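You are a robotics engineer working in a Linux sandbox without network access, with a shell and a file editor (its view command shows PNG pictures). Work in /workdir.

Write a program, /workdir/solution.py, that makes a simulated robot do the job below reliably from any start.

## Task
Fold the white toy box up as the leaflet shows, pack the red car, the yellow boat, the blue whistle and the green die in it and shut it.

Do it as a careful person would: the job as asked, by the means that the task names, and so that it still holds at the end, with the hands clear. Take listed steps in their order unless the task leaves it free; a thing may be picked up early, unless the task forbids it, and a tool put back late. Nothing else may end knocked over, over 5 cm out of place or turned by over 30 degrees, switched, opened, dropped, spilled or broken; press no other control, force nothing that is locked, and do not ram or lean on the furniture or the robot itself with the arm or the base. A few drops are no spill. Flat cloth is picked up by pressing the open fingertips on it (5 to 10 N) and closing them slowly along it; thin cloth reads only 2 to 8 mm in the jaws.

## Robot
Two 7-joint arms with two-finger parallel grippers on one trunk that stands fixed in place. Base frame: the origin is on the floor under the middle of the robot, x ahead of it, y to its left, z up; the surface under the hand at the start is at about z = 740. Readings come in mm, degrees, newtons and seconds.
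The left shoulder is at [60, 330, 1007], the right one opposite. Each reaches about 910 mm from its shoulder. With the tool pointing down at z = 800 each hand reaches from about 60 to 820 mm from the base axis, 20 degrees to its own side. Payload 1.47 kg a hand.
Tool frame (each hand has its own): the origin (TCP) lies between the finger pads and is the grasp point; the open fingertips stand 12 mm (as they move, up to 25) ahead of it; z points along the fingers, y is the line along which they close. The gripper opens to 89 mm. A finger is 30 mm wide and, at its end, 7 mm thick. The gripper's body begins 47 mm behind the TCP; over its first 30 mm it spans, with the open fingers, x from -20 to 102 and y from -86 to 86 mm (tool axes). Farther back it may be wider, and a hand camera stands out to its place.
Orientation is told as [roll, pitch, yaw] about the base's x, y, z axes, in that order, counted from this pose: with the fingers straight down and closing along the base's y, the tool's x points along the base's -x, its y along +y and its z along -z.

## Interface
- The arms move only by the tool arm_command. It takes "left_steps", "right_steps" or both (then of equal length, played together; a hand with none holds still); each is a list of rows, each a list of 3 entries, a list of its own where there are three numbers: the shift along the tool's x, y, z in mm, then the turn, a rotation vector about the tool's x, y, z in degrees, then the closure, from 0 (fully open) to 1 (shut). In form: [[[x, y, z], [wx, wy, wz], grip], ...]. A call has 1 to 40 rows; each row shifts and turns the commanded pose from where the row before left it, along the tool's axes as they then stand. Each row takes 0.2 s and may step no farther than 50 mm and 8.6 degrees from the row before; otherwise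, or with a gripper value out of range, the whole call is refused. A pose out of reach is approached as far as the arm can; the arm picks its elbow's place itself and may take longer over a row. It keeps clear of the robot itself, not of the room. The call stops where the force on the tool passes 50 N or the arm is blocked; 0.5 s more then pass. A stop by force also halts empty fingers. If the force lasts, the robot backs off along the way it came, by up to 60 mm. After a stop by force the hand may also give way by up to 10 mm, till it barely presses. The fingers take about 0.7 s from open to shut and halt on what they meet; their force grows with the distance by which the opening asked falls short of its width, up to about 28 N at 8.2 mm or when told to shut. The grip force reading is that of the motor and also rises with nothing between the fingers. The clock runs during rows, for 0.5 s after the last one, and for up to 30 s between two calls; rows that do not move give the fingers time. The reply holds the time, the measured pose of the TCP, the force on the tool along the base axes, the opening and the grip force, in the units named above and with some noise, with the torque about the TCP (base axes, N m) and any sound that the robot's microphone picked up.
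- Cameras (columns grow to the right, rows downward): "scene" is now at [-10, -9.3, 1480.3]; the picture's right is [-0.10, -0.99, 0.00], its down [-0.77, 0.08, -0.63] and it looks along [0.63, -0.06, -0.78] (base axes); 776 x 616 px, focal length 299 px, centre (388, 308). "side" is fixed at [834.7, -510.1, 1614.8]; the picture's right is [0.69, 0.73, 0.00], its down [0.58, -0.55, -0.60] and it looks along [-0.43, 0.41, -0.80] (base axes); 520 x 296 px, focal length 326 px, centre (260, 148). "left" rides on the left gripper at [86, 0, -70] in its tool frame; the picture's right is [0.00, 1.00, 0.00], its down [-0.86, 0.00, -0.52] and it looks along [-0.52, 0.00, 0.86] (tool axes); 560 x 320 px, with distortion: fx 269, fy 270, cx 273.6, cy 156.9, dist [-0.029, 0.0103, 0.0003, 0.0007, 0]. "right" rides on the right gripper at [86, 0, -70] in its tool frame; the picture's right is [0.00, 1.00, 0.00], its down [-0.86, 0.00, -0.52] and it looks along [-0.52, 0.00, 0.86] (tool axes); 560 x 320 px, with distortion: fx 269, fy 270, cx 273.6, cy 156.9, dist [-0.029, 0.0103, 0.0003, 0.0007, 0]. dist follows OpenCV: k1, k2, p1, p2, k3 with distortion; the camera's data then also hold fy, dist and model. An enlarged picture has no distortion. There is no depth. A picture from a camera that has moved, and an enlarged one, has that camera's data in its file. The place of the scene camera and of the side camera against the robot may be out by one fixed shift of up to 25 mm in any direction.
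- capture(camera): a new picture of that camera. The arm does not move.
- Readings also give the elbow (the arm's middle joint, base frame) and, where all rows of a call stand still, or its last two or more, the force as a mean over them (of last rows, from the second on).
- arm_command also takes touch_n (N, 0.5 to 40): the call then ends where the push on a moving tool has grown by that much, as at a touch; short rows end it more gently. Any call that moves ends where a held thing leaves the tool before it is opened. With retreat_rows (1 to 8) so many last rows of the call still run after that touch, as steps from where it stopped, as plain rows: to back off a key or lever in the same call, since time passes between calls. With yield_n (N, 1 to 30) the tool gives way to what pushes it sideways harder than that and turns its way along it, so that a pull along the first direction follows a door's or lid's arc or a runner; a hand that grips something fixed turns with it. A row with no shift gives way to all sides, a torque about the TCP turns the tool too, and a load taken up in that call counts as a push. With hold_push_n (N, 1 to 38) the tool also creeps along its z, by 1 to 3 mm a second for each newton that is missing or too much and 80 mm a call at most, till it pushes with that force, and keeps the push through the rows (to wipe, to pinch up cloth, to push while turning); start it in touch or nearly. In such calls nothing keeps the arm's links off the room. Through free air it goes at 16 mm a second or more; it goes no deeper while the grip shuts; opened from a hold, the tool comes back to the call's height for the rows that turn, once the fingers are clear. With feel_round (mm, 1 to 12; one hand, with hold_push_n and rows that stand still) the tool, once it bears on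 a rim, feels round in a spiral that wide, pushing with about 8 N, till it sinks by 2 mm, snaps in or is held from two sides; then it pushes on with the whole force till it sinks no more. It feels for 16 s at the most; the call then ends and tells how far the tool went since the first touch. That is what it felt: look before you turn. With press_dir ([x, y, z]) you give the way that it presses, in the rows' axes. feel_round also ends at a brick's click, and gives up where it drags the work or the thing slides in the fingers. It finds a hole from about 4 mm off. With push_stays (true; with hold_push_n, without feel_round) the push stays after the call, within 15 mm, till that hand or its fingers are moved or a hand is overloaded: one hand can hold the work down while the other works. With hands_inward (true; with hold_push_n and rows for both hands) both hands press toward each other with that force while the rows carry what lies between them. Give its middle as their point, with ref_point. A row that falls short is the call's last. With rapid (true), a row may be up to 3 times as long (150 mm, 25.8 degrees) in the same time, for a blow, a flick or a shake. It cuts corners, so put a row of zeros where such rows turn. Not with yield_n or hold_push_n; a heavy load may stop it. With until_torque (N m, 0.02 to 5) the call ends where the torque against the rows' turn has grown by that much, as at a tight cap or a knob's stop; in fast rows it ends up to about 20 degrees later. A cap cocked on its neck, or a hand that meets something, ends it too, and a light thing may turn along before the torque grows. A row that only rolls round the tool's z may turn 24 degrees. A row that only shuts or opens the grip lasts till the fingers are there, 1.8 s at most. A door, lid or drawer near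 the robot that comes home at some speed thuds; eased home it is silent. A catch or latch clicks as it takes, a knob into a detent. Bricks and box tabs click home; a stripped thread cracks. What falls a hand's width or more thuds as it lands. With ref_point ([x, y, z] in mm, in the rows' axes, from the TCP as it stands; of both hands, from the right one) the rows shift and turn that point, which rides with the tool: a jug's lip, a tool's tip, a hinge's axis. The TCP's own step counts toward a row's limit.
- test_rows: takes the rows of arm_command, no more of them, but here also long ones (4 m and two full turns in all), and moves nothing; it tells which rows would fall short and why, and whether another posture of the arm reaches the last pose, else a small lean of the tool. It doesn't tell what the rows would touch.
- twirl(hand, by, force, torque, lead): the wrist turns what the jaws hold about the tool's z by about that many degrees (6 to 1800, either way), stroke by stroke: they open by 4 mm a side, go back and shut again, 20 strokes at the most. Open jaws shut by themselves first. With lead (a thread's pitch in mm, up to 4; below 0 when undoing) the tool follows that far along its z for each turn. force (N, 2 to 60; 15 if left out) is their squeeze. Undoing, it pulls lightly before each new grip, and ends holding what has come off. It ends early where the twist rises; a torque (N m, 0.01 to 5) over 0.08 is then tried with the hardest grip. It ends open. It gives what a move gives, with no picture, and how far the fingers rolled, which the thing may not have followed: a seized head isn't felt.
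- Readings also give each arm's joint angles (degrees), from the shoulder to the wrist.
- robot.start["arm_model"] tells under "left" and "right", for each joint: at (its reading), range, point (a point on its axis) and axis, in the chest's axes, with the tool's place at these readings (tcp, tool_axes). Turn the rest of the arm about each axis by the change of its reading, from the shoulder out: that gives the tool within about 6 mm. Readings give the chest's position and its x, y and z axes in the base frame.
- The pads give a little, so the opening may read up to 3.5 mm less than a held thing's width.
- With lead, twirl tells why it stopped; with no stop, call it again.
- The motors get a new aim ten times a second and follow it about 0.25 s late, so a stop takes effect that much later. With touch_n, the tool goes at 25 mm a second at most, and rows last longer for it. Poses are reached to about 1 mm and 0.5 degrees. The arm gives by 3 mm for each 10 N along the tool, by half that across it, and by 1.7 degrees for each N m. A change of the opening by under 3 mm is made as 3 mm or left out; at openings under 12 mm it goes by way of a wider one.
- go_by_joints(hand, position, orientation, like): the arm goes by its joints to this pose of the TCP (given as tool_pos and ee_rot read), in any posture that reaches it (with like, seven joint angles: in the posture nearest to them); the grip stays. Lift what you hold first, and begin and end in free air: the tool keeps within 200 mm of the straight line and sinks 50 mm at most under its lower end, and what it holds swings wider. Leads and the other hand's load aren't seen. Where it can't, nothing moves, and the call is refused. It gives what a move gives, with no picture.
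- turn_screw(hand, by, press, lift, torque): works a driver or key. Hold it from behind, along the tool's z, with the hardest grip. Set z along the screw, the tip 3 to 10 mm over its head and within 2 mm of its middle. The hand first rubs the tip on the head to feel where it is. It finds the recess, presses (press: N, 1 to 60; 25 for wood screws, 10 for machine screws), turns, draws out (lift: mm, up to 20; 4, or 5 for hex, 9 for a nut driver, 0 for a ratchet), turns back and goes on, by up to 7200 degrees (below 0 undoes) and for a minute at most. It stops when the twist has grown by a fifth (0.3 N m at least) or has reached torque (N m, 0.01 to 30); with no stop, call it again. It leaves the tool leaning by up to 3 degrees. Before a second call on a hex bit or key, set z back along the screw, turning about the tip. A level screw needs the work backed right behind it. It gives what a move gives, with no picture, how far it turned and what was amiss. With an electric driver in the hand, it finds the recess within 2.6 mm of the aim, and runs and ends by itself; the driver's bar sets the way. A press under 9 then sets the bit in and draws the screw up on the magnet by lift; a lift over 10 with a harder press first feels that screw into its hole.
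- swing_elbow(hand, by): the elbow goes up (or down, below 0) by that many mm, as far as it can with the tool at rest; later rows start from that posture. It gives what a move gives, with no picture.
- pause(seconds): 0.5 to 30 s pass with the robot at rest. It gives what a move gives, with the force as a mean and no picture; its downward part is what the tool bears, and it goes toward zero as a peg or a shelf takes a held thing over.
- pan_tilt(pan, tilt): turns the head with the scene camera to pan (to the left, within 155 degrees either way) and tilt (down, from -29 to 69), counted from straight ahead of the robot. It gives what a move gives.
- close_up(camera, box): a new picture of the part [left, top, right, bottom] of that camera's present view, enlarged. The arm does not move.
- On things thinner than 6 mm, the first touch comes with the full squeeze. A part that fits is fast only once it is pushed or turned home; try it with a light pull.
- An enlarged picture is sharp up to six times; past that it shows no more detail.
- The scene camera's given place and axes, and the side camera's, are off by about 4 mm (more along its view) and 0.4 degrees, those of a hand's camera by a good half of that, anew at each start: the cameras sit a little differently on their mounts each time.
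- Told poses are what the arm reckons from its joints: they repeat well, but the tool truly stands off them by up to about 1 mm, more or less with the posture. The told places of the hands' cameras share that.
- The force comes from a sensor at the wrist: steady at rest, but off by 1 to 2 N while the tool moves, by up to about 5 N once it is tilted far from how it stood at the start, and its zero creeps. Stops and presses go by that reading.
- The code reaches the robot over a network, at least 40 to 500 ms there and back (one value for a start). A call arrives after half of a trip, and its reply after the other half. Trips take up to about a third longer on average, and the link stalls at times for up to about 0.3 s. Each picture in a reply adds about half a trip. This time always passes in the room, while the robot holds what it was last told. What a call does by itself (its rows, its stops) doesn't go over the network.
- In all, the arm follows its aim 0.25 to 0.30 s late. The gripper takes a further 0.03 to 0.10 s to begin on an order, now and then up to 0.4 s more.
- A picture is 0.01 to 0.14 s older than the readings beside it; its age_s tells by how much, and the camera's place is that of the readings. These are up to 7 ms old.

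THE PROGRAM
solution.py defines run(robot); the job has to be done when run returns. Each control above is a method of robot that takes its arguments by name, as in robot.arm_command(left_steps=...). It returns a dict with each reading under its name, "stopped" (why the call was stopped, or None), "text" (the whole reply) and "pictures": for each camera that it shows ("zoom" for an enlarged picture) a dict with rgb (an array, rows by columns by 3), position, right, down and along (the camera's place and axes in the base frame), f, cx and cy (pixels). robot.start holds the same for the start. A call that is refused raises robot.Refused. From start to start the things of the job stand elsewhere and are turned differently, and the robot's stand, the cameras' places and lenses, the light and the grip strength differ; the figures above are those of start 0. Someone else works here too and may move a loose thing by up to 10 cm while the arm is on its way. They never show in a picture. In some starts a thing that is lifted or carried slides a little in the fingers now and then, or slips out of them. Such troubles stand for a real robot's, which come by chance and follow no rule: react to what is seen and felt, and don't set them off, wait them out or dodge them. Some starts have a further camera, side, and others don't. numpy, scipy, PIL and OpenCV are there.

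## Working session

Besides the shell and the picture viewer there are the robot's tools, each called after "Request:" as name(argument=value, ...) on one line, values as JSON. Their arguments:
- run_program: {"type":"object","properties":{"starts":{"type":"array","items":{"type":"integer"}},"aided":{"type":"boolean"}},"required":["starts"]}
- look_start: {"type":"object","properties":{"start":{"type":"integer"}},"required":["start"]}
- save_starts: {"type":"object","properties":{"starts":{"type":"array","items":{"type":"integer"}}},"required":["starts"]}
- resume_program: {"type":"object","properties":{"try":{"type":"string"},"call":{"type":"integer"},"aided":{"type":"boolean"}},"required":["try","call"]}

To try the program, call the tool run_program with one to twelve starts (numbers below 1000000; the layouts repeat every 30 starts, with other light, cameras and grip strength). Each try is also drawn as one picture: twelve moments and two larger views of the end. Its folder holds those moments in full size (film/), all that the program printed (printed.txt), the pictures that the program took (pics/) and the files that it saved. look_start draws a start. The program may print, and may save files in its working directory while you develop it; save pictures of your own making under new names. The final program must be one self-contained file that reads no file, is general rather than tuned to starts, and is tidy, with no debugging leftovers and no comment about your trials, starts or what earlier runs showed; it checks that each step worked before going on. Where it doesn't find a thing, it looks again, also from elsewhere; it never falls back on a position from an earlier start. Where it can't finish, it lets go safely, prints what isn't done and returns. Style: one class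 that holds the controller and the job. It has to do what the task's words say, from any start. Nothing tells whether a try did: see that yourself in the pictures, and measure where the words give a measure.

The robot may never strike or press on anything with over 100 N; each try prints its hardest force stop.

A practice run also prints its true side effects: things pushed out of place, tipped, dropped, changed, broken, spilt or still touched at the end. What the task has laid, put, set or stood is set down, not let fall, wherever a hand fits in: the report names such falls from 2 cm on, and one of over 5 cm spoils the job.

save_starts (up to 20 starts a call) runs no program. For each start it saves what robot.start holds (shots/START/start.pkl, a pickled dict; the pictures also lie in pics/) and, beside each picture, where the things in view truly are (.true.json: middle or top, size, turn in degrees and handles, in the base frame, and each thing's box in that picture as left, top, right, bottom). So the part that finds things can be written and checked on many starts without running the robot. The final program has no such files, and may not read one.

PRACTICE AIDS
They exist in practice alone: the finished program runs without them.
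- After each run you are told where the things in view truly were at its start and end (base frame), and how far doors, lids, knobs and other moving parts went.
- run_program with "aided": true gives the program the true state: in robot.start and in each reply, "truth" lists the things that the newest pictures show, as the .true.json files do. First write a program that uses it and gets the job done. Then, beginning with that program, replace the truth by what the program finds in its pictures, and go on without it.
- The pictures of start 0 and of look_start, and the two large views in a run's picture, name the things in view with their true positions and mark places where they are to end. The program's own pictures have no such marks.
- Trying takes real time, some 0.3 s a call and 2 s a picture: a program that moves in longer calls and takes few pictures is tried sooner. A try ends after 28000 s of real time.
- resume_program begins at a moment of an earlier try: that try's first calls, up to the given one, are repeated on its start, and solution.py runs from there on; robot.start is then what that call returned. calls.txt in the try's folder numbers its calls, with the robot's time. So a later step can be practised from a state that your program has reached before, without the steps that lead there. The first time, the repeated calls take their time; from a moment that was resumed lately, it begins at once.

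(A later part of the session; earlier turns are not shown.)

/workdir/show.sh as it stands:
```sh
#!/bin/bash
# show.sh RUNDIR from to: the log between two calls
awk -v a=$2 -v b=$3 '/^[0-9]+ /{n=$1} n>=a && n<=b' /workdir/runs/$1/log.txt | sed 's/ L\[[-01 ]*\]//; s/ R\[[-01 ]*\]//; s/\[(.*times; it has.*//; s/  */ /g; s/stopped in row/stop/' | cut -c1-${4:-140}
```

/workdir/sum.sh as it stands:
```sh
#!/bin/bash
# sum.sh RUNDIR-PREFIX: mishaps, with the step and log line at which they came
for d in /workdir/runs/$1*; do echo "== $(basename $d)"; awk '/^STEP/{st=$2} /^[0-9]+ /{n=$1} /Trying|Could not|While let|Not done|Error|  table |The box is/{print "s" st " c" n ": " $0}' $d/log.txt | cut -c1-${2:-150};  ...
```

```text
truly, at the start (base frame, mm): white toy box middle [623.0, 91.0, 741.0], turned 143.0 degrees; red car middle [635.0, 339.0, 749.0], turned 76.0 degrees; white toy box inside top [623.0, 90.0, 742.0], turned 143.0 degrees; yellow boat middle [590.0, -243.0, 750.0], turned -100.0 degrees; blue whistle middle [502.0, -234.0, 748.0], turned 153.0 degrees; green die middle [513.0, 366.0, 750.0], turned -104.0 degrees; white toy box lid flap middle [453.0, -135.0, 741.0], turned to 0.0 degrees (shut 90.0, open 0.0); white toy box lid middle [508.0, -63.0, 741.0], turned to 0.0 degrees (shut 90.0, open 0.0); white toy box right lid wing middle [423.0, -4.0, 741.0], turned to 0.0 degrees (shut 90.0, open 0.0); white toy box left lid wing middle [588.0, -127.0, 741.0], turned to 0.0 degrees (shut 90.0, open 0.0); white toy box back wall middle [564.0, 13.0, 741.0], turned to -0.0 degrees (shut 90.0, open 0.0); white toy box right back ear middle [475.0, 81.0, 741.0], turned to 0.0 degrees (shut 90.0, open 0.0); white toy box right side middle [534.0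, 159.0, 741.0], turned to -0.0 degrees (shut 90.0, open 0.0); white toy box left back ear middle [654.0, -54.0, 741.0], turned to 0.0 degrees (shut 90.0, open 0.0); white toy box right front ear middle [593.0, 238.0, 741.0], turned to -0.0 degrees (shut 90.0, open 0.0); white toy box left side middle [713.0, 24.0, 741.0], turned to -0.0 degrees (shut 90.0, open 0.0)
truly, at the end (base frame, mm): white toy box middle [513.0, 64.0, 741.0], turned -180.0 degrees; red car middle [527.0, 96.0, 751.0], turned 1.0 degrees; white toy box inside top [513.0, 63.0, 742.0], turned -180.0 degrees; yellow boat middle [482.0, 44.0, 752.0], turned 88.0 degrees; blue whistle middle [552.0, 36.0, 750.0], turned 63.0 degrees; green die middle [471.0, 97.0, 752.0], turned -90.0 degrees; white toy box wall top middle [513.0, 134.0, 793.0], turned to 91.4 degrees (shut 90.0, open 0.0); white toy box right front ear middle [456.0, 134.0, 767.0], turned to 89.6 degrees (shut 90.0, open 0.0); white toy box lid flap middle [513.0, 128.0, 775.0], turned to 89.0 degrees (shut 90.0, open 0.0); white toy box front wall middle [513.0, 136.0, 767.0], turned to 89.5 degrees (shut 90.0, open 0.0); white toy box inner wall middle [513.0, 131.0, 767.0], turned to 87.8 degrees (shut 90.0, open 0.0); white toy box right lid wing middle [431.0, 62.0, 775.0], turned to 90.5 degrees (shut 90.0, open 0.0); white toy box left front ear middle [570.0, 134.0, 767.0], turned to 89.6 degrees (shut 90.0, open 0.0); white toy box lid middle [513.0, 58.0, 795.0], turned to 90.6 degrees (shut 90.0, open 0.0); white toy box right side middle [427.0, 64.0, 767.0], turned to 90.0 degrees (shut 90.0, open 0.0); white toy box right back ear middle [455.0, -6.0, 767.0], turned to 89.7 degrees (shut 90.0, open 0.0)
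truly, parts that move: white toy box lid flap turns from 90 (shut) to 0 (open) degrees: 0 at the start, 0 to 139 on the way, 89 at the end; white toy box lid turns from 90 (shut) to 0 (open) degrees: 0 at the start, -0.9 to 91.1 on the way, 90.6 at the end; white toy box right lid wing turns from 90 (shut) to 0 (open) degrees: 0 at the start, -0.3 to 152.9 on the way, 90.5 at the end; white toy box left lid wing turns from 90 (shut) to 0 (open) degrees: 0 at the start, 0 to 157.1 on the way, 92.9 at the end; white toy box back wall turns from 90 (shut) to 0 (open) degrees: -0 at the start, -1.2 to 90.5 on the way, 87.6 at the end; white toy box right back ear turns from 90 (shut) to 0 (open) degrees: 0 at the start, -25.3 to 154.6 on the way, 89.7 at the end; white toy box right side turns from 90 (shut) to 0 (open) degrees: -0 at the start, -0 to 148.1 on the way, 90 at the end; white toy box left back ear turns from 90 (shut) to 0 (open) degrees: 0 at the start, -17.1 to 150.8 on the way, 89.5 at the end
The box is folded, packed and shut.
ANGLES Rs=90.0 Ls=89.3 fw=89.5 top=91.4 in=87.8 bw=87.6 lid=90.6 flap=89.0 Lw=92.9 Rw=90.5 Lfe=89.6 Rfe=89.6 Lbe=89.5 Rbe=89.7

start 67: the program ran to its end; ended at 1048 s after 516 calls; force stops 0; side effects: none; picture: runs/078_start67/film.png
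truly, at the start (base frame, mm): white toy box middle [596.0, 38.0, 741.0], turned -180.0 degrees; red car middle [589.0, 310.0, 749.0], turned 68.0 degrees; white toy box inside top [596.0, 37.0, 742.0], turned -180.0 degrees; yellow boat middle [404.0, -240.0, 750.0], turned -148.0 degrees; blue whistle middle [438.0, -395.0, 748.0], turned 125.0 degrees; green die middle [761.0, 361.0, 750.0], turned -149.0 degrees; white toy box right front ear middle [484.0, 137.0, 741.0], turned to -0.0 degrees (shut 90.0, open 0.0); white toy box inner wall middle [596.0, 193.0, 741.0], turned to -0.0 degrees (shut 90.0, open 0.0); white toy box wall top middle [596.0, 165.0, 741.0], turned to -0.0 degrees (shut 90.0, open 0.0); white toy box front wall middle [596.0, 137.0, 741.0], turned to -0.0 degrees (shut 90.0, open 0.0); white toy box right side middle [484.0, 38.0, 741.0], turned to -0.0 degrees (shut 90.0, open 0.0); white toy box right lid wing middle [494.0, -158.0, 741.0], turned to 0.0 degrees (shut 90.0, open 0.0); white toy box right back ear middle [485.0, -59.0, 741.0], turned to 0.0 degrees (shut 90.0, open 0.0); white toy box left front ear middle [708.0, 138.0, 741.0], turned to -0.0 degrees (shut 90.0, open 0.0); white toy box lid middle [597.0, -154.0, 741.0], turned to 0.0 degrees (shut 90.0, open 0.0); white toy box lid flap middle [597.0, -245.0, 741.0], turned to 0.0 degrees (shut 90.0, open 0.0)
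truly, at the end (base frame, mm): white toy box middle [521.0, 59.0, 741.0], turned -180.0 degrees; red car middle [541.0, 91.0, 751.0], turned -179.0 degrees; white toy box inside top [521.0, 58.0, 742.0], turned -180.0 degrees; yellow boat middle [489.0, 38.0, 752.0], turned 85.0 degrees; blue whistle middle [556.0, 51.0, 750.0], turned 78.0 degrees; green die middle [478.0, 99.0, 752.0], turned 180.0 degrees; white toy box wall top middle [520.0, 129.0, 793.0], turned to 89.3 degrees (shut 90.0, open 0.0); white toy box right front ear middle [464.0, 129.0, 767.0], turned to 89.6 degrees (shut 90.0, open 0.0); white toy box lid flap middle [520.0, 123.0, 774.0], turned to 88.6 degrees (shut 90.0, open 0.0); white toy box front wall middle [520.0, 131.0, 767.0], turned to 89.5 degrees (shut 90.0, open 0.0); white toy box inner wall middle [520.0, 126.0, 767.0], turned to 89.9 degrees (shut 90.0, open 0.0); white axle pin middle [503.0, -540.0, 759.0], turned 0.0 degrees; white toy box right lid wing middle [438.0, 57.0, 775.0], turned to 90.8 degrees (shut 90.0, open 0.0); white toy box left front ear middle [577.0, 129.0, 767.0], turned to 89.6 degrees (shut 90.0, open 0.0); white toy box right side middle [435.0, 59.0, 767.0], turned to 90.4 degrees (shut 90.0, open 0.0); white toy box lid middle [521.0, 53.0, 795.0], turned to 91.1 degrees (shut 90.0, open 0.0)
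truly, parts that move: white toy box right front ear turns from 90 (shut) to 0 (open) degrees: -0 at the start, -19.7 to 153 on the way, 89.6 at the end; white toy box inner wall turns from 90 (shut) to 0 (open) degrees: -0 at the start, -0 to 131.3 on the way, 89.9 at the end; white toy box wall top turns from 90 (shut) to 0 (open) degrees: -0 at the start, -0.3 to 90.3 on the way, 89.3 at the end; white toy box front wall turns from 90 (shut) to 0 (open) degrees: -0 at the start, -0.1 to 91 on the way, 89.5 at the end; white toy box right side turns from 90 (shut) to 0 (open) degrees: -0 at the start, -0 to 146.2 on the way, 90.4 at the end; white toy box right lid wing turns from 90 (shut) to 0 (open) degrees: 0 at the start, 0 to 154.1 on the way, 90.8 at the end; white toy box right back ear turns from 90 (shut) to 0 (open) degrees: 0 at the start, -19.7 to 151.3 on the way, 89.5 at the end; white toy box left front ear turns from 90 (shut) to 0 (open) degrees: -0 at the start, -13.8 to 152.2 on the way, 89.6 at the end
The box is folded, packed and shut.
ANGLES Rs=90.4 Ls=90.5 fw=89.5 top=89.3 in=89.9 bw=87.6 lid=91.1 flap=88.6 Lw=90.2 Rw=90.8 Lfe=89.6 Rfe=89.6 Lbe=89.5 Rbe=89.5

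start 68: the program ran to its end; ended at 903 s after 551 calls; force stops 0; side effects: none; picture: runs/078_start68/film.png
truly, at the start (base frame, mm): white toy box middle [591.0, 186.0, 741.0], turned 159.0 degrees; red car middle [703.0, 428.0, 749.0], turned 12.0 degrees; white toy box inside top [591.0, 184.0, 742.0], turned 159.0 degrees; yellow boat middle [696.0, -179.0, 750.0], turned -80.0 degrees; blue whistle middle [530.0, -194.0, 748.0], turned 92.0 degrees; green die middle [439.0, 272.0, 750.0], turned -20.0 degrees; white toy box lid flap middle [491.0, -79.0, 741.0], turned to 0.0 degrees (shut 90.0, open 0.0); white toy box right side middle [486.0, 225.0, 741.0], turned to -0.0 degrees (shut 90.0, open 0.0); white toy box lid middle [523.0, 5.0, 741.0], turned to 0.0 degrees (shut 90.0, open 0.0); white toy box right back ear middle [452.0, 134.0, 741.0], turned to 0.0 degrees (shut 90.0, open 0.0); white toy box right lid wing middle [426.0, 38.0, 741.0], turned to 0.0 degrees (shut 90.0, open 0.0); white toy box right front ear middle [522.0, 318.0, 741.0], turned to -0.0 degrees (shut 90.0, open 0.0); white toy box left lid wing middle [617.0, -34.0, 741.0], turned to 0.0 degrees (shut 90.0, open 0.0); white toy box back wall middle [556.0, 94.0, 741.0], turned to -0.0 degrees (shut 90.0, open 0.0); white toy box front wall middle [626.0, 277.0, 741.0], turned to -0.0 degrees (shut 90.0, open 0.0); white toy box wall top middle [636.0, 304.0, 741.0], turned to -0.0 degrees (shut 90.0, open 0.0)
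truly, at the end (base frame, mm): white toy box middle [513.0, 61.0, 741.0], turned 180.0 degrees; red car middle [535.0, 94.0, 751.0], turned 0.0 degrees; white toy box inside top [513.0, 59.0, 742.0], turned 180.0 degrees; yellow boat middle [478.0, 33.0, 752.0], turned -87.0 degrees; blue whistle middle [546.0, 38.0, 750.0], turned 74.0 degrees; green die middle [471.0, 101.0, 752.0], turned 89.0 degrees; white toy box wall top middle [513.0, 131.0, 793.0], turned to 89.9 degrees (shut 90.0, open 0.0); white toy box right front ear middle [457.0, 131.0, 767.0], turned to 89.6 degrees (shut 90.0, open 0.0); white toy box front wall middle [513.0, 133.0, 767.0], turned to 89.5 degrees (shut 90.0, open 0.0); white toy box lid flap middle [513.0, 124.0, 772.0], turned to 87.9 degrees (shut 90.0, open 0.0); white toy box inner wall middle [513.0, 128.0, 767.0], turned to 89.3 degrees (shut 90.0, open 0.0); white axle pin middle [553.0, -490.0, 759.0], turned 0.0 degrees; white toy box right lid wing middle [431.0, 59.0, 773.0], turned to 91.3 degrees (shut 90.0, open 0.0); white toy box left front ear middle [570.0, 130.0, 767.0], turned to 89.6 degrees (shut 90.0, open 0.0); yellow felt plug middle [472.0, -545.0, 753.0], turned -90.0 degrees; white toy box right side middle [427.0, 61.0, 767.0], turned to 90.1 degrees (shut 90.0, open 0.0)
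truly, parts that move: white toy box lid flap turns from 90 (shut) to 0 (open) degrees: 0 at the start, 0 to 138.8 on the way, 87.9 at the end; white toy box right side turns from 90 (shut) to 0 (open) degrees: -0 at the start, -0 to 147.9 on the way, 90.1 at the end; white toy box lid turns from 90 (shut) to 0 (open) degrees: 0 at the start, -1 to 92.1 on the way, 91.9 at the end; white toy box right back ear turns from 90 (shut) to 0 (open) degrees: 0 at the start, -24.8 to 155.1 on the way, 89.6 at the end; white toy box right lid wing turns from 90 (shut) to 0 (open) degrees: 0 at the start, -0.2 to 154.5 on the way, 91.3 at the end; white toy box right front ear turns from 90 (shut) to 0 (open) degrees: -0 at the start, -24.9 to 151.8 on the way, 89.6 at the end; white toy box left lid wing turns from 90 (shut) to 0 (open) degrees: 0 at the start, 0 to 155.5 on the way, 92 at the end; white toy box back wall turns from 90 (shut) to 0 (open) degrees: -0 at the start, -1.1 to 90.5 on the way, 87.7 at the end
The box is folded, packed and shut.
ANGLES Rs=90.1 Ls=89.4 fw=89.5 top=89.9 in=89.3 bw=87.7 lid=91.9 flap=87.9 Lw=92.0 Rw=91.3 Lfe=89.6 Rfe=89.6 Lbe=89.5 Rbe=89.6

start 71: the program ran to its end; ended at 892 s after 499 calls; force stops 0; side effects: none; picture: runs/078_start71/film.png
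truly, at the start (base frame, mm): white toy box middle [526.0, 55.0, 741.0], turned -150.0 degrees; red car middle [775.0, 404.0, 749.0], turned 167.0 degrees; white toy box inside top [526.0, 54.0, 742.0], turned -150.0 degrees; yellow boat middle [439.0, -159.0, 750.0], turned 104.0 degrees; blue whistle middle [805.0, -176.0, 748.0], turned 62.0 degrees; green die middle [467.0, 384.0, 750.0], turned -172.0 degrees; white toy box inner wall middle [449.0, 190.0, 741.0], turned to -0.0 degrees (shut 90.0, open 0.0); white toy box wall top middle [463.0, 165.0, 741.0], turned to -0.0 degrees (shut 90.0, open 0.0); white toy box front wall middle [477.0, 141.0, 741.0], turned to -0.0 degrees (shut 90.0, open 0.0); white toy box left front ear middle [574.0, 197.0, 741.0], turned to -0.0 degrees (shut 90.0, open 0.0); white toy box right back ear middle [477.0, -85.0, 741.0], turned to 0.0 degrees (shut 90.0, open 0.0); white toy box right lid wing middle [533.0, -166.0, 741.0], turned to 0.0 degrees (shut 90.0, open 0.0); white toy box right side middle [428.0, 0.0, 741.0], turned to -0.0 degrees (shut 90.0, open 0.0); white toy box right front ear middle [380.0, 86.0, 741.0], turned to -0.0 degrees (shut 90.0, open 0.0); white toy box left side middle [623.0, 111.0, 741.0], turned to -0.0 degrees (shut 90.0, open 0.0); white toy box back wall middle [574.0, -30.0, 741.0], turned to -0.0 degrees (shut 90.0, open 0.0)
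truly, at the end (base frame, mm): white toy box middle [511.0, 57.0, 741.0], turned -180.0 degrees; red car middle [531.0, 86.0, 751.0], turned -179.0 degrees; white toy box inside top [511.0, 56.0, 742.0], turned -180.0 degrees; yellow boat middle [478.0, 35.0, 752.0], turned 86.0 degrees; blue whistle middle [548.0, 36.0, 750.0], turned 64.0 degrees; green die middle [470.0, 94.0, 752.0], turned -90.0 degrees; white toy box wall top middle [511.0, 127.0, 793.0], turned to 88.6 degrees (shut 90.0, open 0.0); white toy box right front ear middle [454.0, 127.0, 767.0], turned to 89.6 degrees (shut 90.0, open 0.0); white axle pin middle [503.0, -490.0, 759.0], turned 0.0 degrees; white toy box lid flap middle [511.0, 121.0, 775.0], turned to 89.0 degrees (shut 90.0, open 0.0); white toy box front wall middle [511.0, 129.0, 767.0], turned to 89.5 degrees (shut 90.0, open 0.0); white toy box inner wall middle [511.0, 124.0, 768.0], turned to 90.6 degrees (shut 90.0, open 0.0); white axle pin middle [551.0, -490.0, 759.0], turned 180.0 degrees; yellow felt plug middle [422.0, -545.0, 753.0], turned -90.0 degrees; white toy box left front ear middle [568.0, 127.0, 767.0], turned to 89.6 degrees (shut 90.0, open 0.0); white toy box right lid wing middle [428.0, 55.0, 775.0], turned to 89.6 degrees (shut 90.0, open 0.0)
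truly, parts that move: white toy box inner wall turns from 90 (shut) to 0 (open) degrees: -0 at the start, -0 to 132.6 on the way, 90.6 at the end; white toy box wall top turns from 90 (shut) to 0 (open) degrees: -0 at the start, -2.9 to 89.7 on the way, 88.6 at the end; white toy box front wall turns from 90 (shut) to 0 (open) degrees: -0 at the start, -0.1 to 90.5 on the way, 89.5 at the end; white toy box left front ear turns from 90 (shut) to 0 (open) degrees: -0 at the start, -20.1 to 151.3 on the way, 89.6 at the end; white toy box right back ear turns from 90 (shut) to 0 (open) degrees: 0 at the start, -27.6 to 155 on the way, 89.8 at the end; white toy box right lid wing turns from 90 (shut) to 0 (open) degrees: 0 at the start, 0 to 151.7 on the way, 89.6 at the end; white toy box right side turns from 90 (shut) to 0 (open) degrees: -0 at the start, -0 to 148.9 on the way, 90.1 at the end; white toy box right front ear turns from 90 (shut) to 0 (open) degrees: -0 at the start, -27.6 to 152.3 on the way, 89.6 at the end
The box is folded, packed and shut.
ANGLES Rs=90.1 Ls=89.3 fw=89.5 top=88.6 in=90.6 bw=87.6 lid=90.7 flap=89.0 Lw=92.9 Rw=89.6 Lfe=89.6 Rfe=89.6 Lbe=89.5 Rbe=89.8
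```

```bash
cd /workdir; ./sum.sh 078 | uniq -f2 -c | cut -c5-150 | head -90; for d in runs/078*; do echo $d $(tail -1 $d/log.txt); done
```

```text
  1 == 078_start31
  1 s0 c31:   table 741.1 edge 410 mount [10.5 -1.4  8.9  0.2  0.2 -0.2] goal {'x': np.float64(506.0), 'y': np.float64(50.0), 'yaw': np.float64(-9
  1 s6 c259: Trying again: the tray slipped out of the fingers
  1 s16 c518: The box is folded, packed and shut.
  1 == 078_start39
  1 s0 c31:   table 741.1 edge 359 mount [ 0.8 12.   8.4  0.1  0.3 -0.1] goal {'x': np.float64(475.0), 'y': np.float64(-50.0), 'yaw': np.float64(9
  1 s11 c383: Trying again: the left hand did not get there: 20 mm short
  1 s15 c468: Trying again: the hand camera does not show the red car
  1 s15 c486: Trying again: the right hand did not get there: 16 mm short
  2 s15 c500: Trying again: a finger met something beside the red car
  6 s15 c545: Trying again: the box is too near the table's edge to be worked on
  1 s15 c545: Could not see that all toys are still in the box: the yellow boat is not in the box
  6 s15 c545: Trying again: the box is too near the table's edge to be worked on
  1 s15 c545: Could not see that all toys are still in the box: the yellow boat is not in the box
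  6 s15 c545: Trying again: the box is too near the table's edge to be worked on
  1 s15 c545: Could not see that all toys are still in the box: the yellow boat is not in the box
  1 s15 c545: Not done: see that all toys are still in the box; shut the lid
  1 == 078_start44
  1 s0 c31:   table 741.9 edge 461 mount [16.8 -8.5  4.4 -0.1  0.2  0.3] goal {'x': np.float64(557.0), 'y': np.float64(50.0), 'yaw': np.float64(-9
  1 s16 c485: The box is folded, packed and shut.
  1 == 078_start46
  1 s0 c31:   table 740.9 edge 359 mount [-0.6 15.6  3.2  0.4  0.1 -0.3] goal {'x': np.float64(507.0), 'y': np.float64(50.0), 'yaw': np.float64(-9
  1 s1 c54: Trying again: the fingers missed the yellow boat
  1 s12 c472: Trying again: the hand camera does not show the yellow boat
  1 s16 c568: The box is folded, packed and shut.
  1 == 078_start60
  1 s0 c31:   table 741.5 edge 360 mount [ 0.4 -8.8 10.6  0.1 -0.1  0.1] goal {'x': np.float64(508.5), 'y': np.float64(50.0), 'yaw': np.float64(-9
  1 s14 c458: Trying again: the hand camera does not show the green die
  1 s16 c511: The box is folded, packed and shut.
  1 == 078_start62
  1 s0 c31:   table 740.8 edge 410 mount [-14.5  -8.1   5.    0.1   0.3   0. ] goal {'x': np.float64(506.0), 'y': np.float64(50.0), 'yaw': np.floa
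  1 s16 c500: The box is folded, packed and shut.
  1 == 078_start63
  1 s0 c31:   table 740.0 edge 410 mount [-10.2  -3.4  -1.   -0.   -0.1  -0.3] goal {'x': np.float64(506.0), 'y': np.float64(50.0), 'yaw': np.floa
  1 s11 c418: Trying again: the left hand did not get there: 314 mm short
  1 s11 c422: While letting go: the left hand did not get there: 140 mm short
  1 s11 c423: Could not pack the red car: the left hand did not get there: 129 mm short
  1 s11 c426: While letting go: the left hand did not get there: 116 mm short
  1 s11 c432: Trying again: the left hand did not get there: 104 mm short
  1 s16 c541: The box is folded, packed and shut.
  1 == 078_start67
  1 s0 c31:   table 741.0 edge 362 mount [-0.  -9.3  2.1  0.2  0.1  0.2] goal {'x': np.float64(510.0), 'y': np.float64(50.0), 'yaw': np.float64(-9
  1 s11 c406: Trying again: the toy slipped out
  1 s16 c515: The box is folded, packed and shut.
  1 == 078_start68
  1 s0 c31:   table 740.6 edge 410 mount [-9.2 -9.8  1.   0.  -0.2 -0.2] goal {'x': np.float64(506.0), 'y': np.float64(50.0), 'yaw': np.float64(-9
  1 s13 c479: Trying again: the toy slipped out
  1 s16 c550: The box is folded, packed and shut.
  1 == 078_start70
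  1 s0 c31:   table 741.5 edge 410 mount [-0.2 12.6 -2.3 -0.4 -0.2 -0. ] goal {'x': np.float64(506.0), 'y': np.float64(50.0), 'yaw': np.float64(-9
  1 s16 c510: The box is folded, packed and shut.
  1 == 078_start71
  1 s0 c31:   table 740.9 edge 359 mount [ -2.  -10.8   4.7   0.5  -0.2   0.2] goal {'x': np.float64(507.0), 'y': np.float64(50.0), 'yaw': np.floa
  1 s16 c498: The box is folded, packed and shut.
  1 == 078_start77
  1 s0 c31:   table 740.7 edge 410 mount [ 9.5 -9.4  7.5  0.1 -0.3  0. ] goal {'x': np.float64(506.0), 'y': np.float64(-50.0), 'yaw': np.float64(9
  1 s16 c538: The box is folded, packed and shut.
runs/078_start31 ANGLES Rs=90.4 Ls=89.3 fw=89.5 top=88.8 in=90.4 bw=87.6 lid=93.7 flap=86.2 Lw=91.5 Rw=90.3 Lfe=89.6 Rfe=89.6 Lbe=89.6 Rbe=89.5
runs/078_start39 ANGLES Rs=89.9 Ls=90.0 fw=89.5 top=87.2 in=92.0 bw=5.2 lid=-1.1 flap=79.6 Lw=90.6 Rw=91.0 Lfe=89.6 Rfe=89.6 Lbe=86.8 Rbe=88.0
runs/078_start44 ANGLES Rs=90.1 Ls=89.3 fw=89.5 top=88.9 in=90.3 bw=87.6 lid=91.2 flap=88.5 Lw=90.4 Rw=90.2 Lfe=89.6 Rfe=89.6 Lbe=89.5 Rbe=89.5
runs/078_start46 ANGLES Rs=89.7 Ls=89.3 fw=89.5 top=90.4 in=88.8 bw=87.6 lid=91.1 flap=88.6 Lw=92.2 Rw=89.9 Lfe=89.6 Rfe=89.6 Lbe=89.5 Rbe=89.5
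runs/078_start60 ANGLES Rs=90.7 Ls=89.4 fw=89.5 top=89.2 in=90.0 bw=87.7 lid=91.8 flap=88.0 Lw=90.8 Rw=90.4 Lfe=89.6 Rfe=89.6 Lbe=89.5 Rbe=89.6
runs/078_start62 ANGLES Rs=89.8 Ls=89.4 fw=89.5 top=89.2 in=90.0 bw=87.7 lid=91.6 flap=88.2 Lw=91.4 Rw=90.3 Lfe=89.6 Rfe=89.6 Lbe=89.5 Rbe=89.6
runs/078_start63 ANGLES Rs=90.0 Ls=89.3 fw=89.5 top=91.4 in=87.8 bw=87.6 lid=90.6 flap=89.0 Lw=92.9 Rw=90.5 Lfe=89.6 Rfe=89.6 Lbe=89.5 Rbe=89.7
runs/078_start67 ANGLES Rs=90.4 Ls=90.5 fw=89.5 top=89.3 in=89.9 bw=87.6 lid=91.1 flap=88.6 Lw=90.2 Rw=90.8 Lfe=89.6 Rfe=89.6 Lbe=89.5 Rbe=89.5
runs/078_start68 ANGLES Rs=90.1 Ls=89.4 fw=89.5 top=89.9 in=89.3 bw=87.7 lid=91.9 flap=87.9 Lw=92.0 Rw=91.3 Lfe=89.6 Rfe=89.6 Lbe=89.5 Rbe=89.6
runs/078_start70 ANGLES Rs=89.9 Ls=90.0 fw=89.5 top=88.6 in=90.6 bw=87.7 lid=92.1 flap=87.7 Lw=90.9 Rw=90.9 Lfe=89.6 Rfe=89.6 Lbe=89.9 Rbe=89.9
runs/078_start71 ANGLES Rs=90.1 Ls=89.3 fw=89.5 top=88.6 in=90.6 bw=87.6 lid=90.7 flap=89.0 Lw=92.9 Rw=89.6 Lfe=89.6 Rfe=89.6 Lbe=89.5 Rbe=89.8
runs/078_start77 ANGLES Rs=89.5 Ls=90.9 fw=89.5 top=89.3 in=89.9 bw=87.7 lid=94.1 flap=85.8 Lw=91.0 Rw=90.9 Lfe=89.6 Rfe=89.6 Lbe=89.5 Rbe=89.5
```

```bash
cd /workdir && cat v.sh && ./sum.sh 078 | head -80
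```

```text
#!/bin/bash
# v.sh RUN from to [lines]
/workdir/show.sh $1 $2 $3 220 | sed "s/\[('hardest.*//; s/fw=.*in=[0-9]* //; s/ns=.*//" | cut -c1-150 | head -${4:-45}
== 078_start31
s0 c31:   table 741.1 edge 410 mount [10.5 -1.4  8.9  0.2  0.2 -0.2] goal {'x': np.float64(506.0), 'y': np.float64(50.0), 'yaw': np.float64(-90.0)}
s6 c259: Trying again: the tray slipped out of the fingers
s16 c518: The box is folded, packed and shut.
== 078_start39
s0 c31:   table 741.1 edge 359 mount [ 0.8 12.   8.4  0.1  0.3 -0.1] goal {'x': np.float64(475.0), 'y': np.float64(-50.0), 'yaw': np.float64(90.0)}
s11 c383: Trying again: the left hand did not get there: 20 mm short
s15 c468: Trying again: the hand camera does not show the red car
s15 c486: Trying again: the right hand did not get there: 16 mm short
s15 c500: Trying again: a finger met something beside the red car
s15 c524: Trying again: a finger met something beside the red car
s15 c545: Trying again: the box is too near the table's edge to be worked on
s15 c545: Trying again: the box is too near the table's edge to be worked on
s15 c545: Trying again: the box is too near the table's edge to be worked on
s15 c545: Trying again: the box is too near the table's edge to be worked on
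s15 c545: Trying again: the box is too near the table's edge to be worked on
s15 c545: Trying again: the box is too near the table's edge to be worked on
s15 c545: Could not see that all toys are still in the box: the yellow boat is not in the box
s15 c545: Trying again: the box is too near the table's edge to be worked on
s15 c545: Trying again: the box is too near the table's edge to be worked on
s15 c545: Trying again: the box is too near the table's edge to be worked on
s15 c545: Trying again: the box is too near the table's edge to be worked on
s15 c545: Trying again: the box is too near the table's edge to be worked on
s15 c545: Trying again: the box is too near the table's edge to be worked on
s15 c545: Could not see that all toys are still in the box: the yellow boat is not in the box
s15 c545: Trying again: the box is too near the table's edge to be worked on
s15 c545: Trying again: the box is too near the table's edge to be worked on
s15 c545: Trying again: the box is too near the table's edge to be worked on
s15 c545: Trying again: the box is too near the table's edge to be worked on
s15 c545: Trying again: the box is too near the table's edge to be worked on
s15 c545: Trying again: the box is too near the table's edge to be worked on
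s15 c545: Could not see that all toys are still in the box: the yellow boat is not in the box
s15 c545: Not done: see that all toys are still in the box; shut the lid
== 078_start44
s0 c31:   table 741.9 edge 461 mount [16.8 -8.5  4.4 -0.1  0.2  0.3] goal {'x': np.float64(557.0), 'y': np.float64(50.0), 'yaw': np.float64(-90.0)}
s16 c485: The box is folded, packed and shut.
== 078_start46
s0 c31:   table 740.9 edge 359 mount [-0.6 15.6  3.2  0.4  0.1 -0.3] goal {'x': np.float64(507.0), 'y': np.float64(50.0), 'yaw': np.float64(-90.0)}
s1 c54: Trying again: the fingers missed the yellow boat
s12 c472: Trying again: the hand camera does not show the yellow boat
s16 c568: The box is folded, packed and shut.
== 078_start60
s0 c31:   table 741.5 edge 360 mount [ 0.4 -8.8 10.6  0.1 -0.1  0.1] goal {'x': np.float64(508.5), 'y': np.float64(50.0), 'yaw': np.float64(-90.0)}
s14 c458: Trying again: the hand camera does not show the green die
s16 c511: The box is folded, packed and shut.
== 078_start62
s0 c31:   table 740.8 edge 410 mount [-14.5  -8.1   5.    0.1   0.3   0. ] goal {'x': np.float64(506.0), 'y': np.float64(50.0), 'yaw': np.float64(-90.
s16 c500: The box is folded, packed and shut.
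== 078_start63
s0 c31:   table 740.0 edge 410 mount [-10.2  -3.4  -1.   -0.   -0.1  -0.3] goal {'x': np.float64(506.0), 'y': np.float64(50.0), 'yaw': np.float64(-90.
s11 c418: Trying again: the left hand did not get there: 314 mm short
s11 c422: While letting go: the left hand did not get there: 140 mm short
s11 c423: Could not pack the red car: the left hand did not get there: 129 mm short
s11 c426: While letting go: the left hand did not get there: 116 mm short
s11 c432: Trying again: the left hand did not get there: 104 mm short
s16 c541: The box is folded, packed and shut.
== 078_start67
s0 c31:   table 741.0 edge 362 mount [-0.  -9.3  2.1  0.2  0.1  0.2] goal {'x': np.float64(510.0), 'y': np.float64(50.0), 'yaw': np.float64(-90.0)}
s11 c406: Trying again: the toy slipped out
s16 c515: The box is folded, packed and shut.
== 078_start68
s0 c31:   table 740.6 edge 410 mount [-9.2 -9.8  1.   0.  -0.2 -0.2] goal {'x': np.float64(506.0), 'y': np.float64(50.0), 'yaw': np.float64(-90.0)}
s13 c479: Trying again: the toy slipped out
s16 c550: The box is folded, packed and shut.
== 078_start70
s0 c31:   table 741.5 edge 410 mount [-0.2 12.6 -2.3 -0.4 -0.2 -0. ] goal {'x': np.float64(506.0), 'y': np.float64(50.0), 'yaw': np.float64(-90.0)}
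s16 c510: The box is folded, packed and shut.
== 078_start71
s0 c31:   table 740.9 edge 359 mount [ -2.  -10.8   4.7   0.5  -0.2   0.2] goal {'x': np.float64(507.0), 'y': np.float64(50.0), 'yaw': np.float64(-90.
s16 c498: The box is folded, packed and shut.
== 078_start77
s0 c31:   table 740.7 edge 410 mount [ 9.5 -9.4  7.5  0.1 -0.3  0. ] goal {'x': np.float64(506.0), 'y': np.float64(-50.0), 'yaw': np.float64(90.0)}
s16 c538: The box is folded, packed and shut.
```

```bash
cd /workdir && wc -l dev/job.py && sed -n 1,330p dev/job.py
```

```text
1339 dev/job.py
import re

import cv2
import numpy as np
from scipy.spatial.transform import Rotation

UP = np.array([0.0, 0.0, 1.0])
DOWNWARD = np.diag([-1.0, 1.0, -1.0])
HANDS = ("left", "right")
OPEN = 89.0
FINGER = 15.0
PRY = 11.5
SHOULDER = {"left": np.array([60.0, 330.0, 1007.0]), "right": np.array([60.0, -330.0, 1007.0])}


# The blank, in mm from the middle of its floor: across it, and along it toward the lid.
# Each panel has its parent and its outline; the outline begins with the crease.
PANELS = {
    "floor": (None, [(-86, 72), (86, 72), (86, -72), (-86, -72)]),
    "front wall": ("floor", [(-86.5, -72), (86.5, -72), (86.5, -124.1), (-86.5, -124.1)]),
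    "wall top": ("front wall", [(-86, -124.1), (86, -124.1), (86, -128.9), (-86, -128.9)]),
    "inner wall": ("wall top", [(-84, -128.9), (84, -128.9), (81, -180.5), (-81, -180.5)]),
    "back wall": (None, [(-86, 72), (86, 72), (86, 124.1), (-86, 124.1)]),
    "lid": ("back wall", [(-83.3, 124.1), (83.3, 124.1), (83.3, 261.1), (-83.3, 261.1)]),
    "flap": ("lid", [(-78.5, 261.1), (78.5, 261.1), (66.5, 305.5), (-66.5, 305.5)]),
}
SIDES = {"near": -1, "far": 1}
PANELS.update({
    side + name: (parent.replace("*", side), [(sign * a, b) for a, b in outline])
    for side, sign in SIDES.items() for name, parent, outline in [
        (" side", "floor", [(86, -70.5), (86, 70.5), (138.3, 70.5), (138.3, -70.5)]),
        (" front ear", "* side", [(88, -69.7), (137, -69.7), (137, -110), (127, -130), (88, -130)]),
        (" back ear", "* side", [(88, 69.7), (137, 69.7), (137, 106.5), (127, 126.5), (88, 126.5)]),
        (" wing", "lid", [(82.5, 257), (82.5, 129), (100, 136), (114, 154), (127.5, 178), (127.5, 239)])]})
# Each toy's length, width and height, its hue from and to, and its place in the box.
TOYS = {"red car": ((52, 28, 19), (-15, 14), (20, -34)), "yellow boat": ((55, 26, 20), (39, 68), (-32, 24)),
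        "blue whistle": ((48, 24, 17), (175, 230), (32, 28)), "green die": ((20, 20, 20), (75, 135), (-42, -36))}
# Held by its wheels, the car can swing about an axle.
HELD_END_TO_END = ("red car",)
POSE = {"x": 30.0, "y": 30.0, "yaw": 10.0}
MOUNT = ("dx", "dy", "dz", "rx", "ry", "rz")


def unit(v):
    v = np.asarray(v, float)
    return v / np.linalg.norm(v)


def turn(axis, degrees):
    return Rotation.from_rotvec(unit(axis) * np.radians(degrees)).as_matrix()


def cos(degrees):
    return np.cos(np.radians(degrees))


def sin(degrees):
    return np.sin(np.radians(degrees))


def heading(v):
    return np.degrees(np.arctan2(v[1], v[0]))


def tool_frame(camera, toward=None, lean=0.0):
    """Fingers down, hand camera on the side `camera`, wrist leaning `toward`."""
    x = unit([camera[0], camera[1], 0.0])
    frame = np.column_stack([x, np.cross(-UP, x), -UP])
    return frame if not lean else turn(np.cross(UP, toward), lean) @ frame


def tip_reach(width):
    """How far the fingertips stand ahead of the TCP at this opening."""
    return np.sqrt(55.0 ** 2 - (width / 2 - 8.2) ** 2) - 30.8


def project(picture, points):
    """Pixel of each base-frame point."""
    rays = np.asarray(points, float) - picture["position"]
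    depth = np.maximum(rays @ picture["along"], 1.0)
    x, y = rays @ picture["right"] / depth, rays @ picture["down"] / depth
    if picture.get("dist") is not None:
        k1, k2, p1, p2, k3 = picture["dist"]
        r2 = np.minimum(x * x + y * y, 2.0)
        gain = 1 + r2 * (k1 + r2 * (k2 + r2 * k3))
        x, y = x * gain + 2 * p1 * x * y + p2 * (r2 + 2 * x * x), y * gain + p1 * (r2 + 2 * y * y) + 2 * p2 * x * y
    return np.stack([picture["f"] * x + picture["cx"], picture.get("fy", picture["f"]) * y + picture["cy"]], -1)


def sample(image, pixels):
    pixels = (pixels - 0.5).astype(np.float32)
    return cv2.remap(image, pixels[..., 0], pixels[..., 1], cv2.INTER_LINEAR)


def remounted(picture, model):
    """The picture with its camera shifted and turned by the model's mount errors."""
    errors = np.array([model.get(k, 0.0) for k in MOUNT])
    spin = Rotation.from_rotvec(errors[3:], degrees=True).as_matrix()
    return {**picture, "position": picture["position"] + errors[:3], **{k: spin @ picture[k] for k in ("right", "down", "along")}}


def hinge(outline, degrees):
    """The motion that folds a panel up about its crease."""
    start, end, beyond = (np.r_[corner, 0.0] for corner in outline[:3])
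    axis = (end - start) * np.sign(np.cross(end - start, beyond - start)[2])
    motion = np.eye(4)
    motion[:3, :3] = cv2.Rodrigues(unit(axis) * np.radians(degrees))[0]
    motion[:3, 3] = start - motion[:3, :3] @ start
    return motion


def family(name):
    """A panel and all that hang on it."""
    return [name] + [panel for child, (parent, _) in PANELS.items() if parent == name for panel in family(child)]


def rim(outline):
    """Points round a panel, with the outward direction at each."""
    corners = np.array(outline, float)
    points, normals = [], []
    for start, end in zip(corners, np.roll(corners, -1, 0)):
        count = int(np.linalg.norm(end - start) / 6)
        normal = unit([end[1] - start[1], start[0] - end[0]])
        points += [start + (end - start) * (i + 1) / (count + 1) for i in range(count)]
        normals += [normal * np.sign(normal @ (start - corners.mean(0)))] * count
    return np.array(points), np.array(normals)


class Job:
    """Folds, packs and shuts the box. A step that goes wrong raises RuntimeError, and is looked at and tried again."""

    def __init__(self, robot):
        self.robot = robot
        self.state = dict(robot.start)
        self.table = 740.0
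        self.edge = 0.0
        self.pressed = {}
        self.mount = {}
        self.gains = {}
        self.toys = {}
        self.grips = []
        self.clicks = 0
        self.leeway = dict.fromkeys(HANDS, 5.0)
        self.box = {"x": 500.0, "y": 0.0, "yaw": 90.0, **dict.fromkeys(PANELS, 0.0)}
        self.seen = dict(self.box)
        self.grid = self.ground((100, -700), (1100, 700), 4.0)
        self.room = np.ones(self.grid.shape[:2])
        rims = [rim(outline) for _, outline in PANELS.values()]
        self.rim_point, self.rim_normal = (np.vstack(part) for part in zip(*rims))
        self.rim_panel = np.concatenate([[i] * len(points) for i, (points, _) in enumerate(rims)])
        self.aim = {h: self.pose(h) for h in HANDS}
        self.width = {h: float(np.clip(self.state[h + "_gripper_width"], 0, OPEN)) for h in HANDS}

    # ------------------------------------------------------------ motion
    def call(self, control, **arguments):
        try:
            reply = getattr(self.robot, control)(**arguments)
        except self.robot.Refused as refusal:
            raise RuntimeError("%s was refused: %s" % (control, refusal))
        self.state.update(reply)
        self.clicks += str(reply.get("heard")).count("click")
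        if reply.get("stopped"):
            self.aim = {hand: self.pose(hand) for hand in HANDS}
            self.pressed = dict.fromkeys(self.pressed, np.zeros(3))
        return reply

    def pose(self, hand):
        angles = Rotation.from_euler("xyz", self.state[hand + "_ee_rot"], degrees=True)
        return np.array(self.state[hand + "_tool_pos"], float), angles.as_matrix() @ DOWNWARD

    def force(self, hand):
        return np.array(self.state[hand + "_force"], float)

    def tip(self, hand):
        place, frame = self.pose(hand)
        return place + frame[:, 2] * tip_reach(self.state[hand + "_gripper_width"])

    def split(self, hand, frame):
        """A tool frame as (lean vector, heading of the camera), clear of the wrist's dead angle."""
        axis = np.cross(-UP, frame[:, 2])
        size = np.linalg.norm(axis)
        lean = axis / max(size, 1e-9) * np.arctan2(size, -frame[2, 2])
        azimuth = heading(Rotation.from_rotvec(-lean).apply(frame[:, 0]))
        dead = 160.0 if hand == "left" else 200.0
        return np.r_[lean, (azimuth - dead) % 360 + dead - 360]

    def between(self, hand, first, last, share):
        """A frame on the way from one to another."""
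        mix = self.split(hand, first) * (1 - share) + self.split(hand, last) * share
        return Rotation.from_rotvec(mix[:3]).as_matrix() @ tool_frame([cos(mix[3]), sin(mix[3])])

    def rows(self, hand, way, speed):
        """Rows through waypoints (fingertip place, frame, opening), the waypoint of each row, and the last pose."""
        (place, frame), width = self.aim[hand], self.width[hand]
        rows, legs = [], []
        for leg, (goal, goal_frame, goal_width) in enumerate(way):
            start, start_frame, start_width = place + frame[:, 2] * tip_reach(width), frame, width
            change = self.split(hand, goal_frame) - self.split(hand, frame)
            swing = np.degrees(np.linalg.norm(change[:3])) + abs(change[3])
            count = int(np.ceil(max(np.linalg.norm(goal - start) / (0.2 * speed), abs(goal_width - width) / (0.2 * speed),
                                    swing / min(8.0, 0.2 * speed), 1.0)))
            for share in np.arange(1, count + 1) / count:
                new_frame = self.between(hand, start_frame, goal_frame, share)
                width = start_width + (goal_width - start_width) * share
                new_place = start + (goal - start) * share - new_frame[:, 2] * tip_reach(width)
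                rows.append([(frame.T @ (new_place - place)).tolist(),
                             Rotation.from_matrix(frame.T @ new_frame).as_rotvec(degrees=True).tolist(),
                             float(np.clip(1 - width / OPEN, 0, 1))])
                legs.append(leg)
                place, frame = new_place, new_frame
        return rows, legs, (place, frame)

    def move(self, hand, *way, speed=200.0, loose=8.0, **options):
        """Go through waypoints, also when something slides out of the fingers on the way.

        Returns whether a touch ended the move; any other stop, or a miss by over `loose` mm, is trouble."""
        for _ in range(5):
            rows, legs, end = self.rows(hand, way, speed)
            for first in range(0, len(rows), 40):
                stop = self.call("arm_command", **{hand + "_steps": rows[first:first + 40]}, **options)["stopped"]
                if stop:
                    break
            row = re.search(r"row (\d+)", stop or "")
            done = min(first + int(row[1]), len(rows)) - 1 if row else len(rows) - 1
            self.width[hand] = OPEN * (1 - rows[done][2])
            if not stop or "left the tool" not in stop:
                break
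            way = way[legs[done]:]
        miss = np.linalg.norm(self.pose(hand)[0] - end[0])
        if not stop and miss <= loose:
            self.aim[hand] = end
            return False
        self.settle(hand)
        if stop and "touch_n" in options:
            return True
        raise RuntimeError("the %s hand did not get there: %s" % (hand, stop or "%.0f mm short" % miss))

    def aimed(self, hand):
        place, frame = self.aim[hand]
        return place + frame[:, 2] * tip_reach(self.width[hand]), frame, self.width[hand]

    def shift(self, hand, by, **options):
        tip, frame, width = self.aimed(hand)
        return self.move(hand, (tip + by, frame, width), **options)

    def settle(self, hand):
        """Take the measured pose of an unloaded hand as its aim."""
        self.aim[hand] = self.pose(hand)

    def jaws(self, hand, width):
        self.width[hand] = width
        self.call("arm_command", **{hand + "_steps": [[[0, 0, 0], [0, 0, 0], 1 - width / OPEN]]})
        return self.state[hand + "_gripper_width"]

    def push(self, hand, direction, newtons, steps, **options):
        """Force-controlled push along `direction` while the tool makes these steps."""
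        frame = self.aim[hand][1]
        grip = 1 - self.width[hand] / OPEN
        rows = [[(frame.T @ step).tolist(), [0, 0, 0], grip] for step in steps]
        reply = self.call("arm_command", **{hand + "_steps": rows}, hold_push_n=newtons,
                          press_dir=(frame.T @ direction).tolist(), **options)
        self.aim[hand] = (self.pose(hand)[0], frame)
        return reply

    def rise(self, hand):
        """Go up clear of the box. Returns the height that is clear of it."""
        level = self.box_top() + 85
        if self.aimed(hand)[0][2] < level - 5:
            self.shift(hand, (level - self.aimed(hand)[0][2]) * UP, loose=100)
        return level

    def fly(self, hand, tip, frame):
        """Go through free air by the joints, which leaves the elbow up and not swung out."""
        place = tip - frame[:, 2] * tip_reach(self.width[hand])
        side, arm = np.sign(SHOULDER[hand][1]), heading(place - 250 * frame[:, 2] - SHOULDER[hand])
        try:
            reply = self.call("go_by_joints", hand=hand, position=place.tolist(),
                              orientation=Rotation.from_matrix(frame @ DOWNWARD).as_euler("xyz", degrees=True).tolist(),
                              like=[-side * arm, 0.0, 0.0, 100.0, 0.0, 75.0, side * (self.split(hand, frame)[3] - arm)])
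        except RuntimeError:
            return self.move(hand, (tip, frame, self.width[hand]), loose=20)
        self.settle(hand)
        if reply["stopped"]:
            raise RuntimeError("the %s hand did not get there: %s" % (hand, reply["stopped"]))

    def travel(self, hand, goal, frame, width):
        """Up, across the box and down to a fingertip place, slowing as it comes near."""
        over = np.r_[goal[:2], max(self.rise(hand), goal[2])]
        self.fly(hand, over, self.within_reach(hand, over, frame))
        way = [(goal + height * UP, frame, width) for height in (50, 14, 4, 0) if goal[2] + height <= over[2]]
        self.move(hand, (*self.aimed(hand)[:2], width), *way)

    def within_reach(self, hand, tip, frame):
        """The frame, leant as far as needed to reach the tip with the arm clear of a wall at the table's end."""
        side = np.sign(SHOULDER[hand][1])
        for _ in range(22):
            wrist = tip - 271 * frame[:, 2] - SHOULDER[hand]
            if np.linalg.norm(wrist) > 705:
                frame = turn(np.cross(UP, SHOULDER[hand] - tip), 2) @ frame
            elif side * wrist[1] > self.leeway[hand]:
                frame = turn([side, 0, 0], 2) @ frame
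        return frame

    def nearest_hand(self, place):
        return min(HANDS, key=lambda hand: np.linalg.norm(place[:2] - SHOULDER[hand][:2]))

    def elbow_out(self, hand):
        """How far the elbow stands outside the upright plane through shoulder and wrist."""
        place, frame = self.pose(hand)
        normal = unit(np.cross(UP, place - 250 * frame[:, 2] - SHOULDER[hand]))
        return (np.array(self.state[hand + "_elbow"]) - SHOULDER[hand]) @ normal * (1 if hand == "left" else -1)

    def tuck_elbow(self, hand):
        if self.elbow_out(hand) > 20:
            self.call("swing_elbow", hand=hand, by=150)

    def withdraw(self, hand):
        """Stop pressing, rise and park the arm out of the scene camera's way."""
        if hand in self.pressed:
            self.let_up(hand)
        park = np.array([400.0, SHOULDER[hand][1] * 0.95, self.table + 280])
        if np.linalg.norm(self.tip(hand) - park) > 20:
            self.rise(hand)
            self.fly(hand, park, tool_frame([1, 0]))

    def wait(self, seconds):
        self.call("pause", seconds=seconds)

    # ------------------------------------------------------------ seeing the box
    def panel_frames(self, model):
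```

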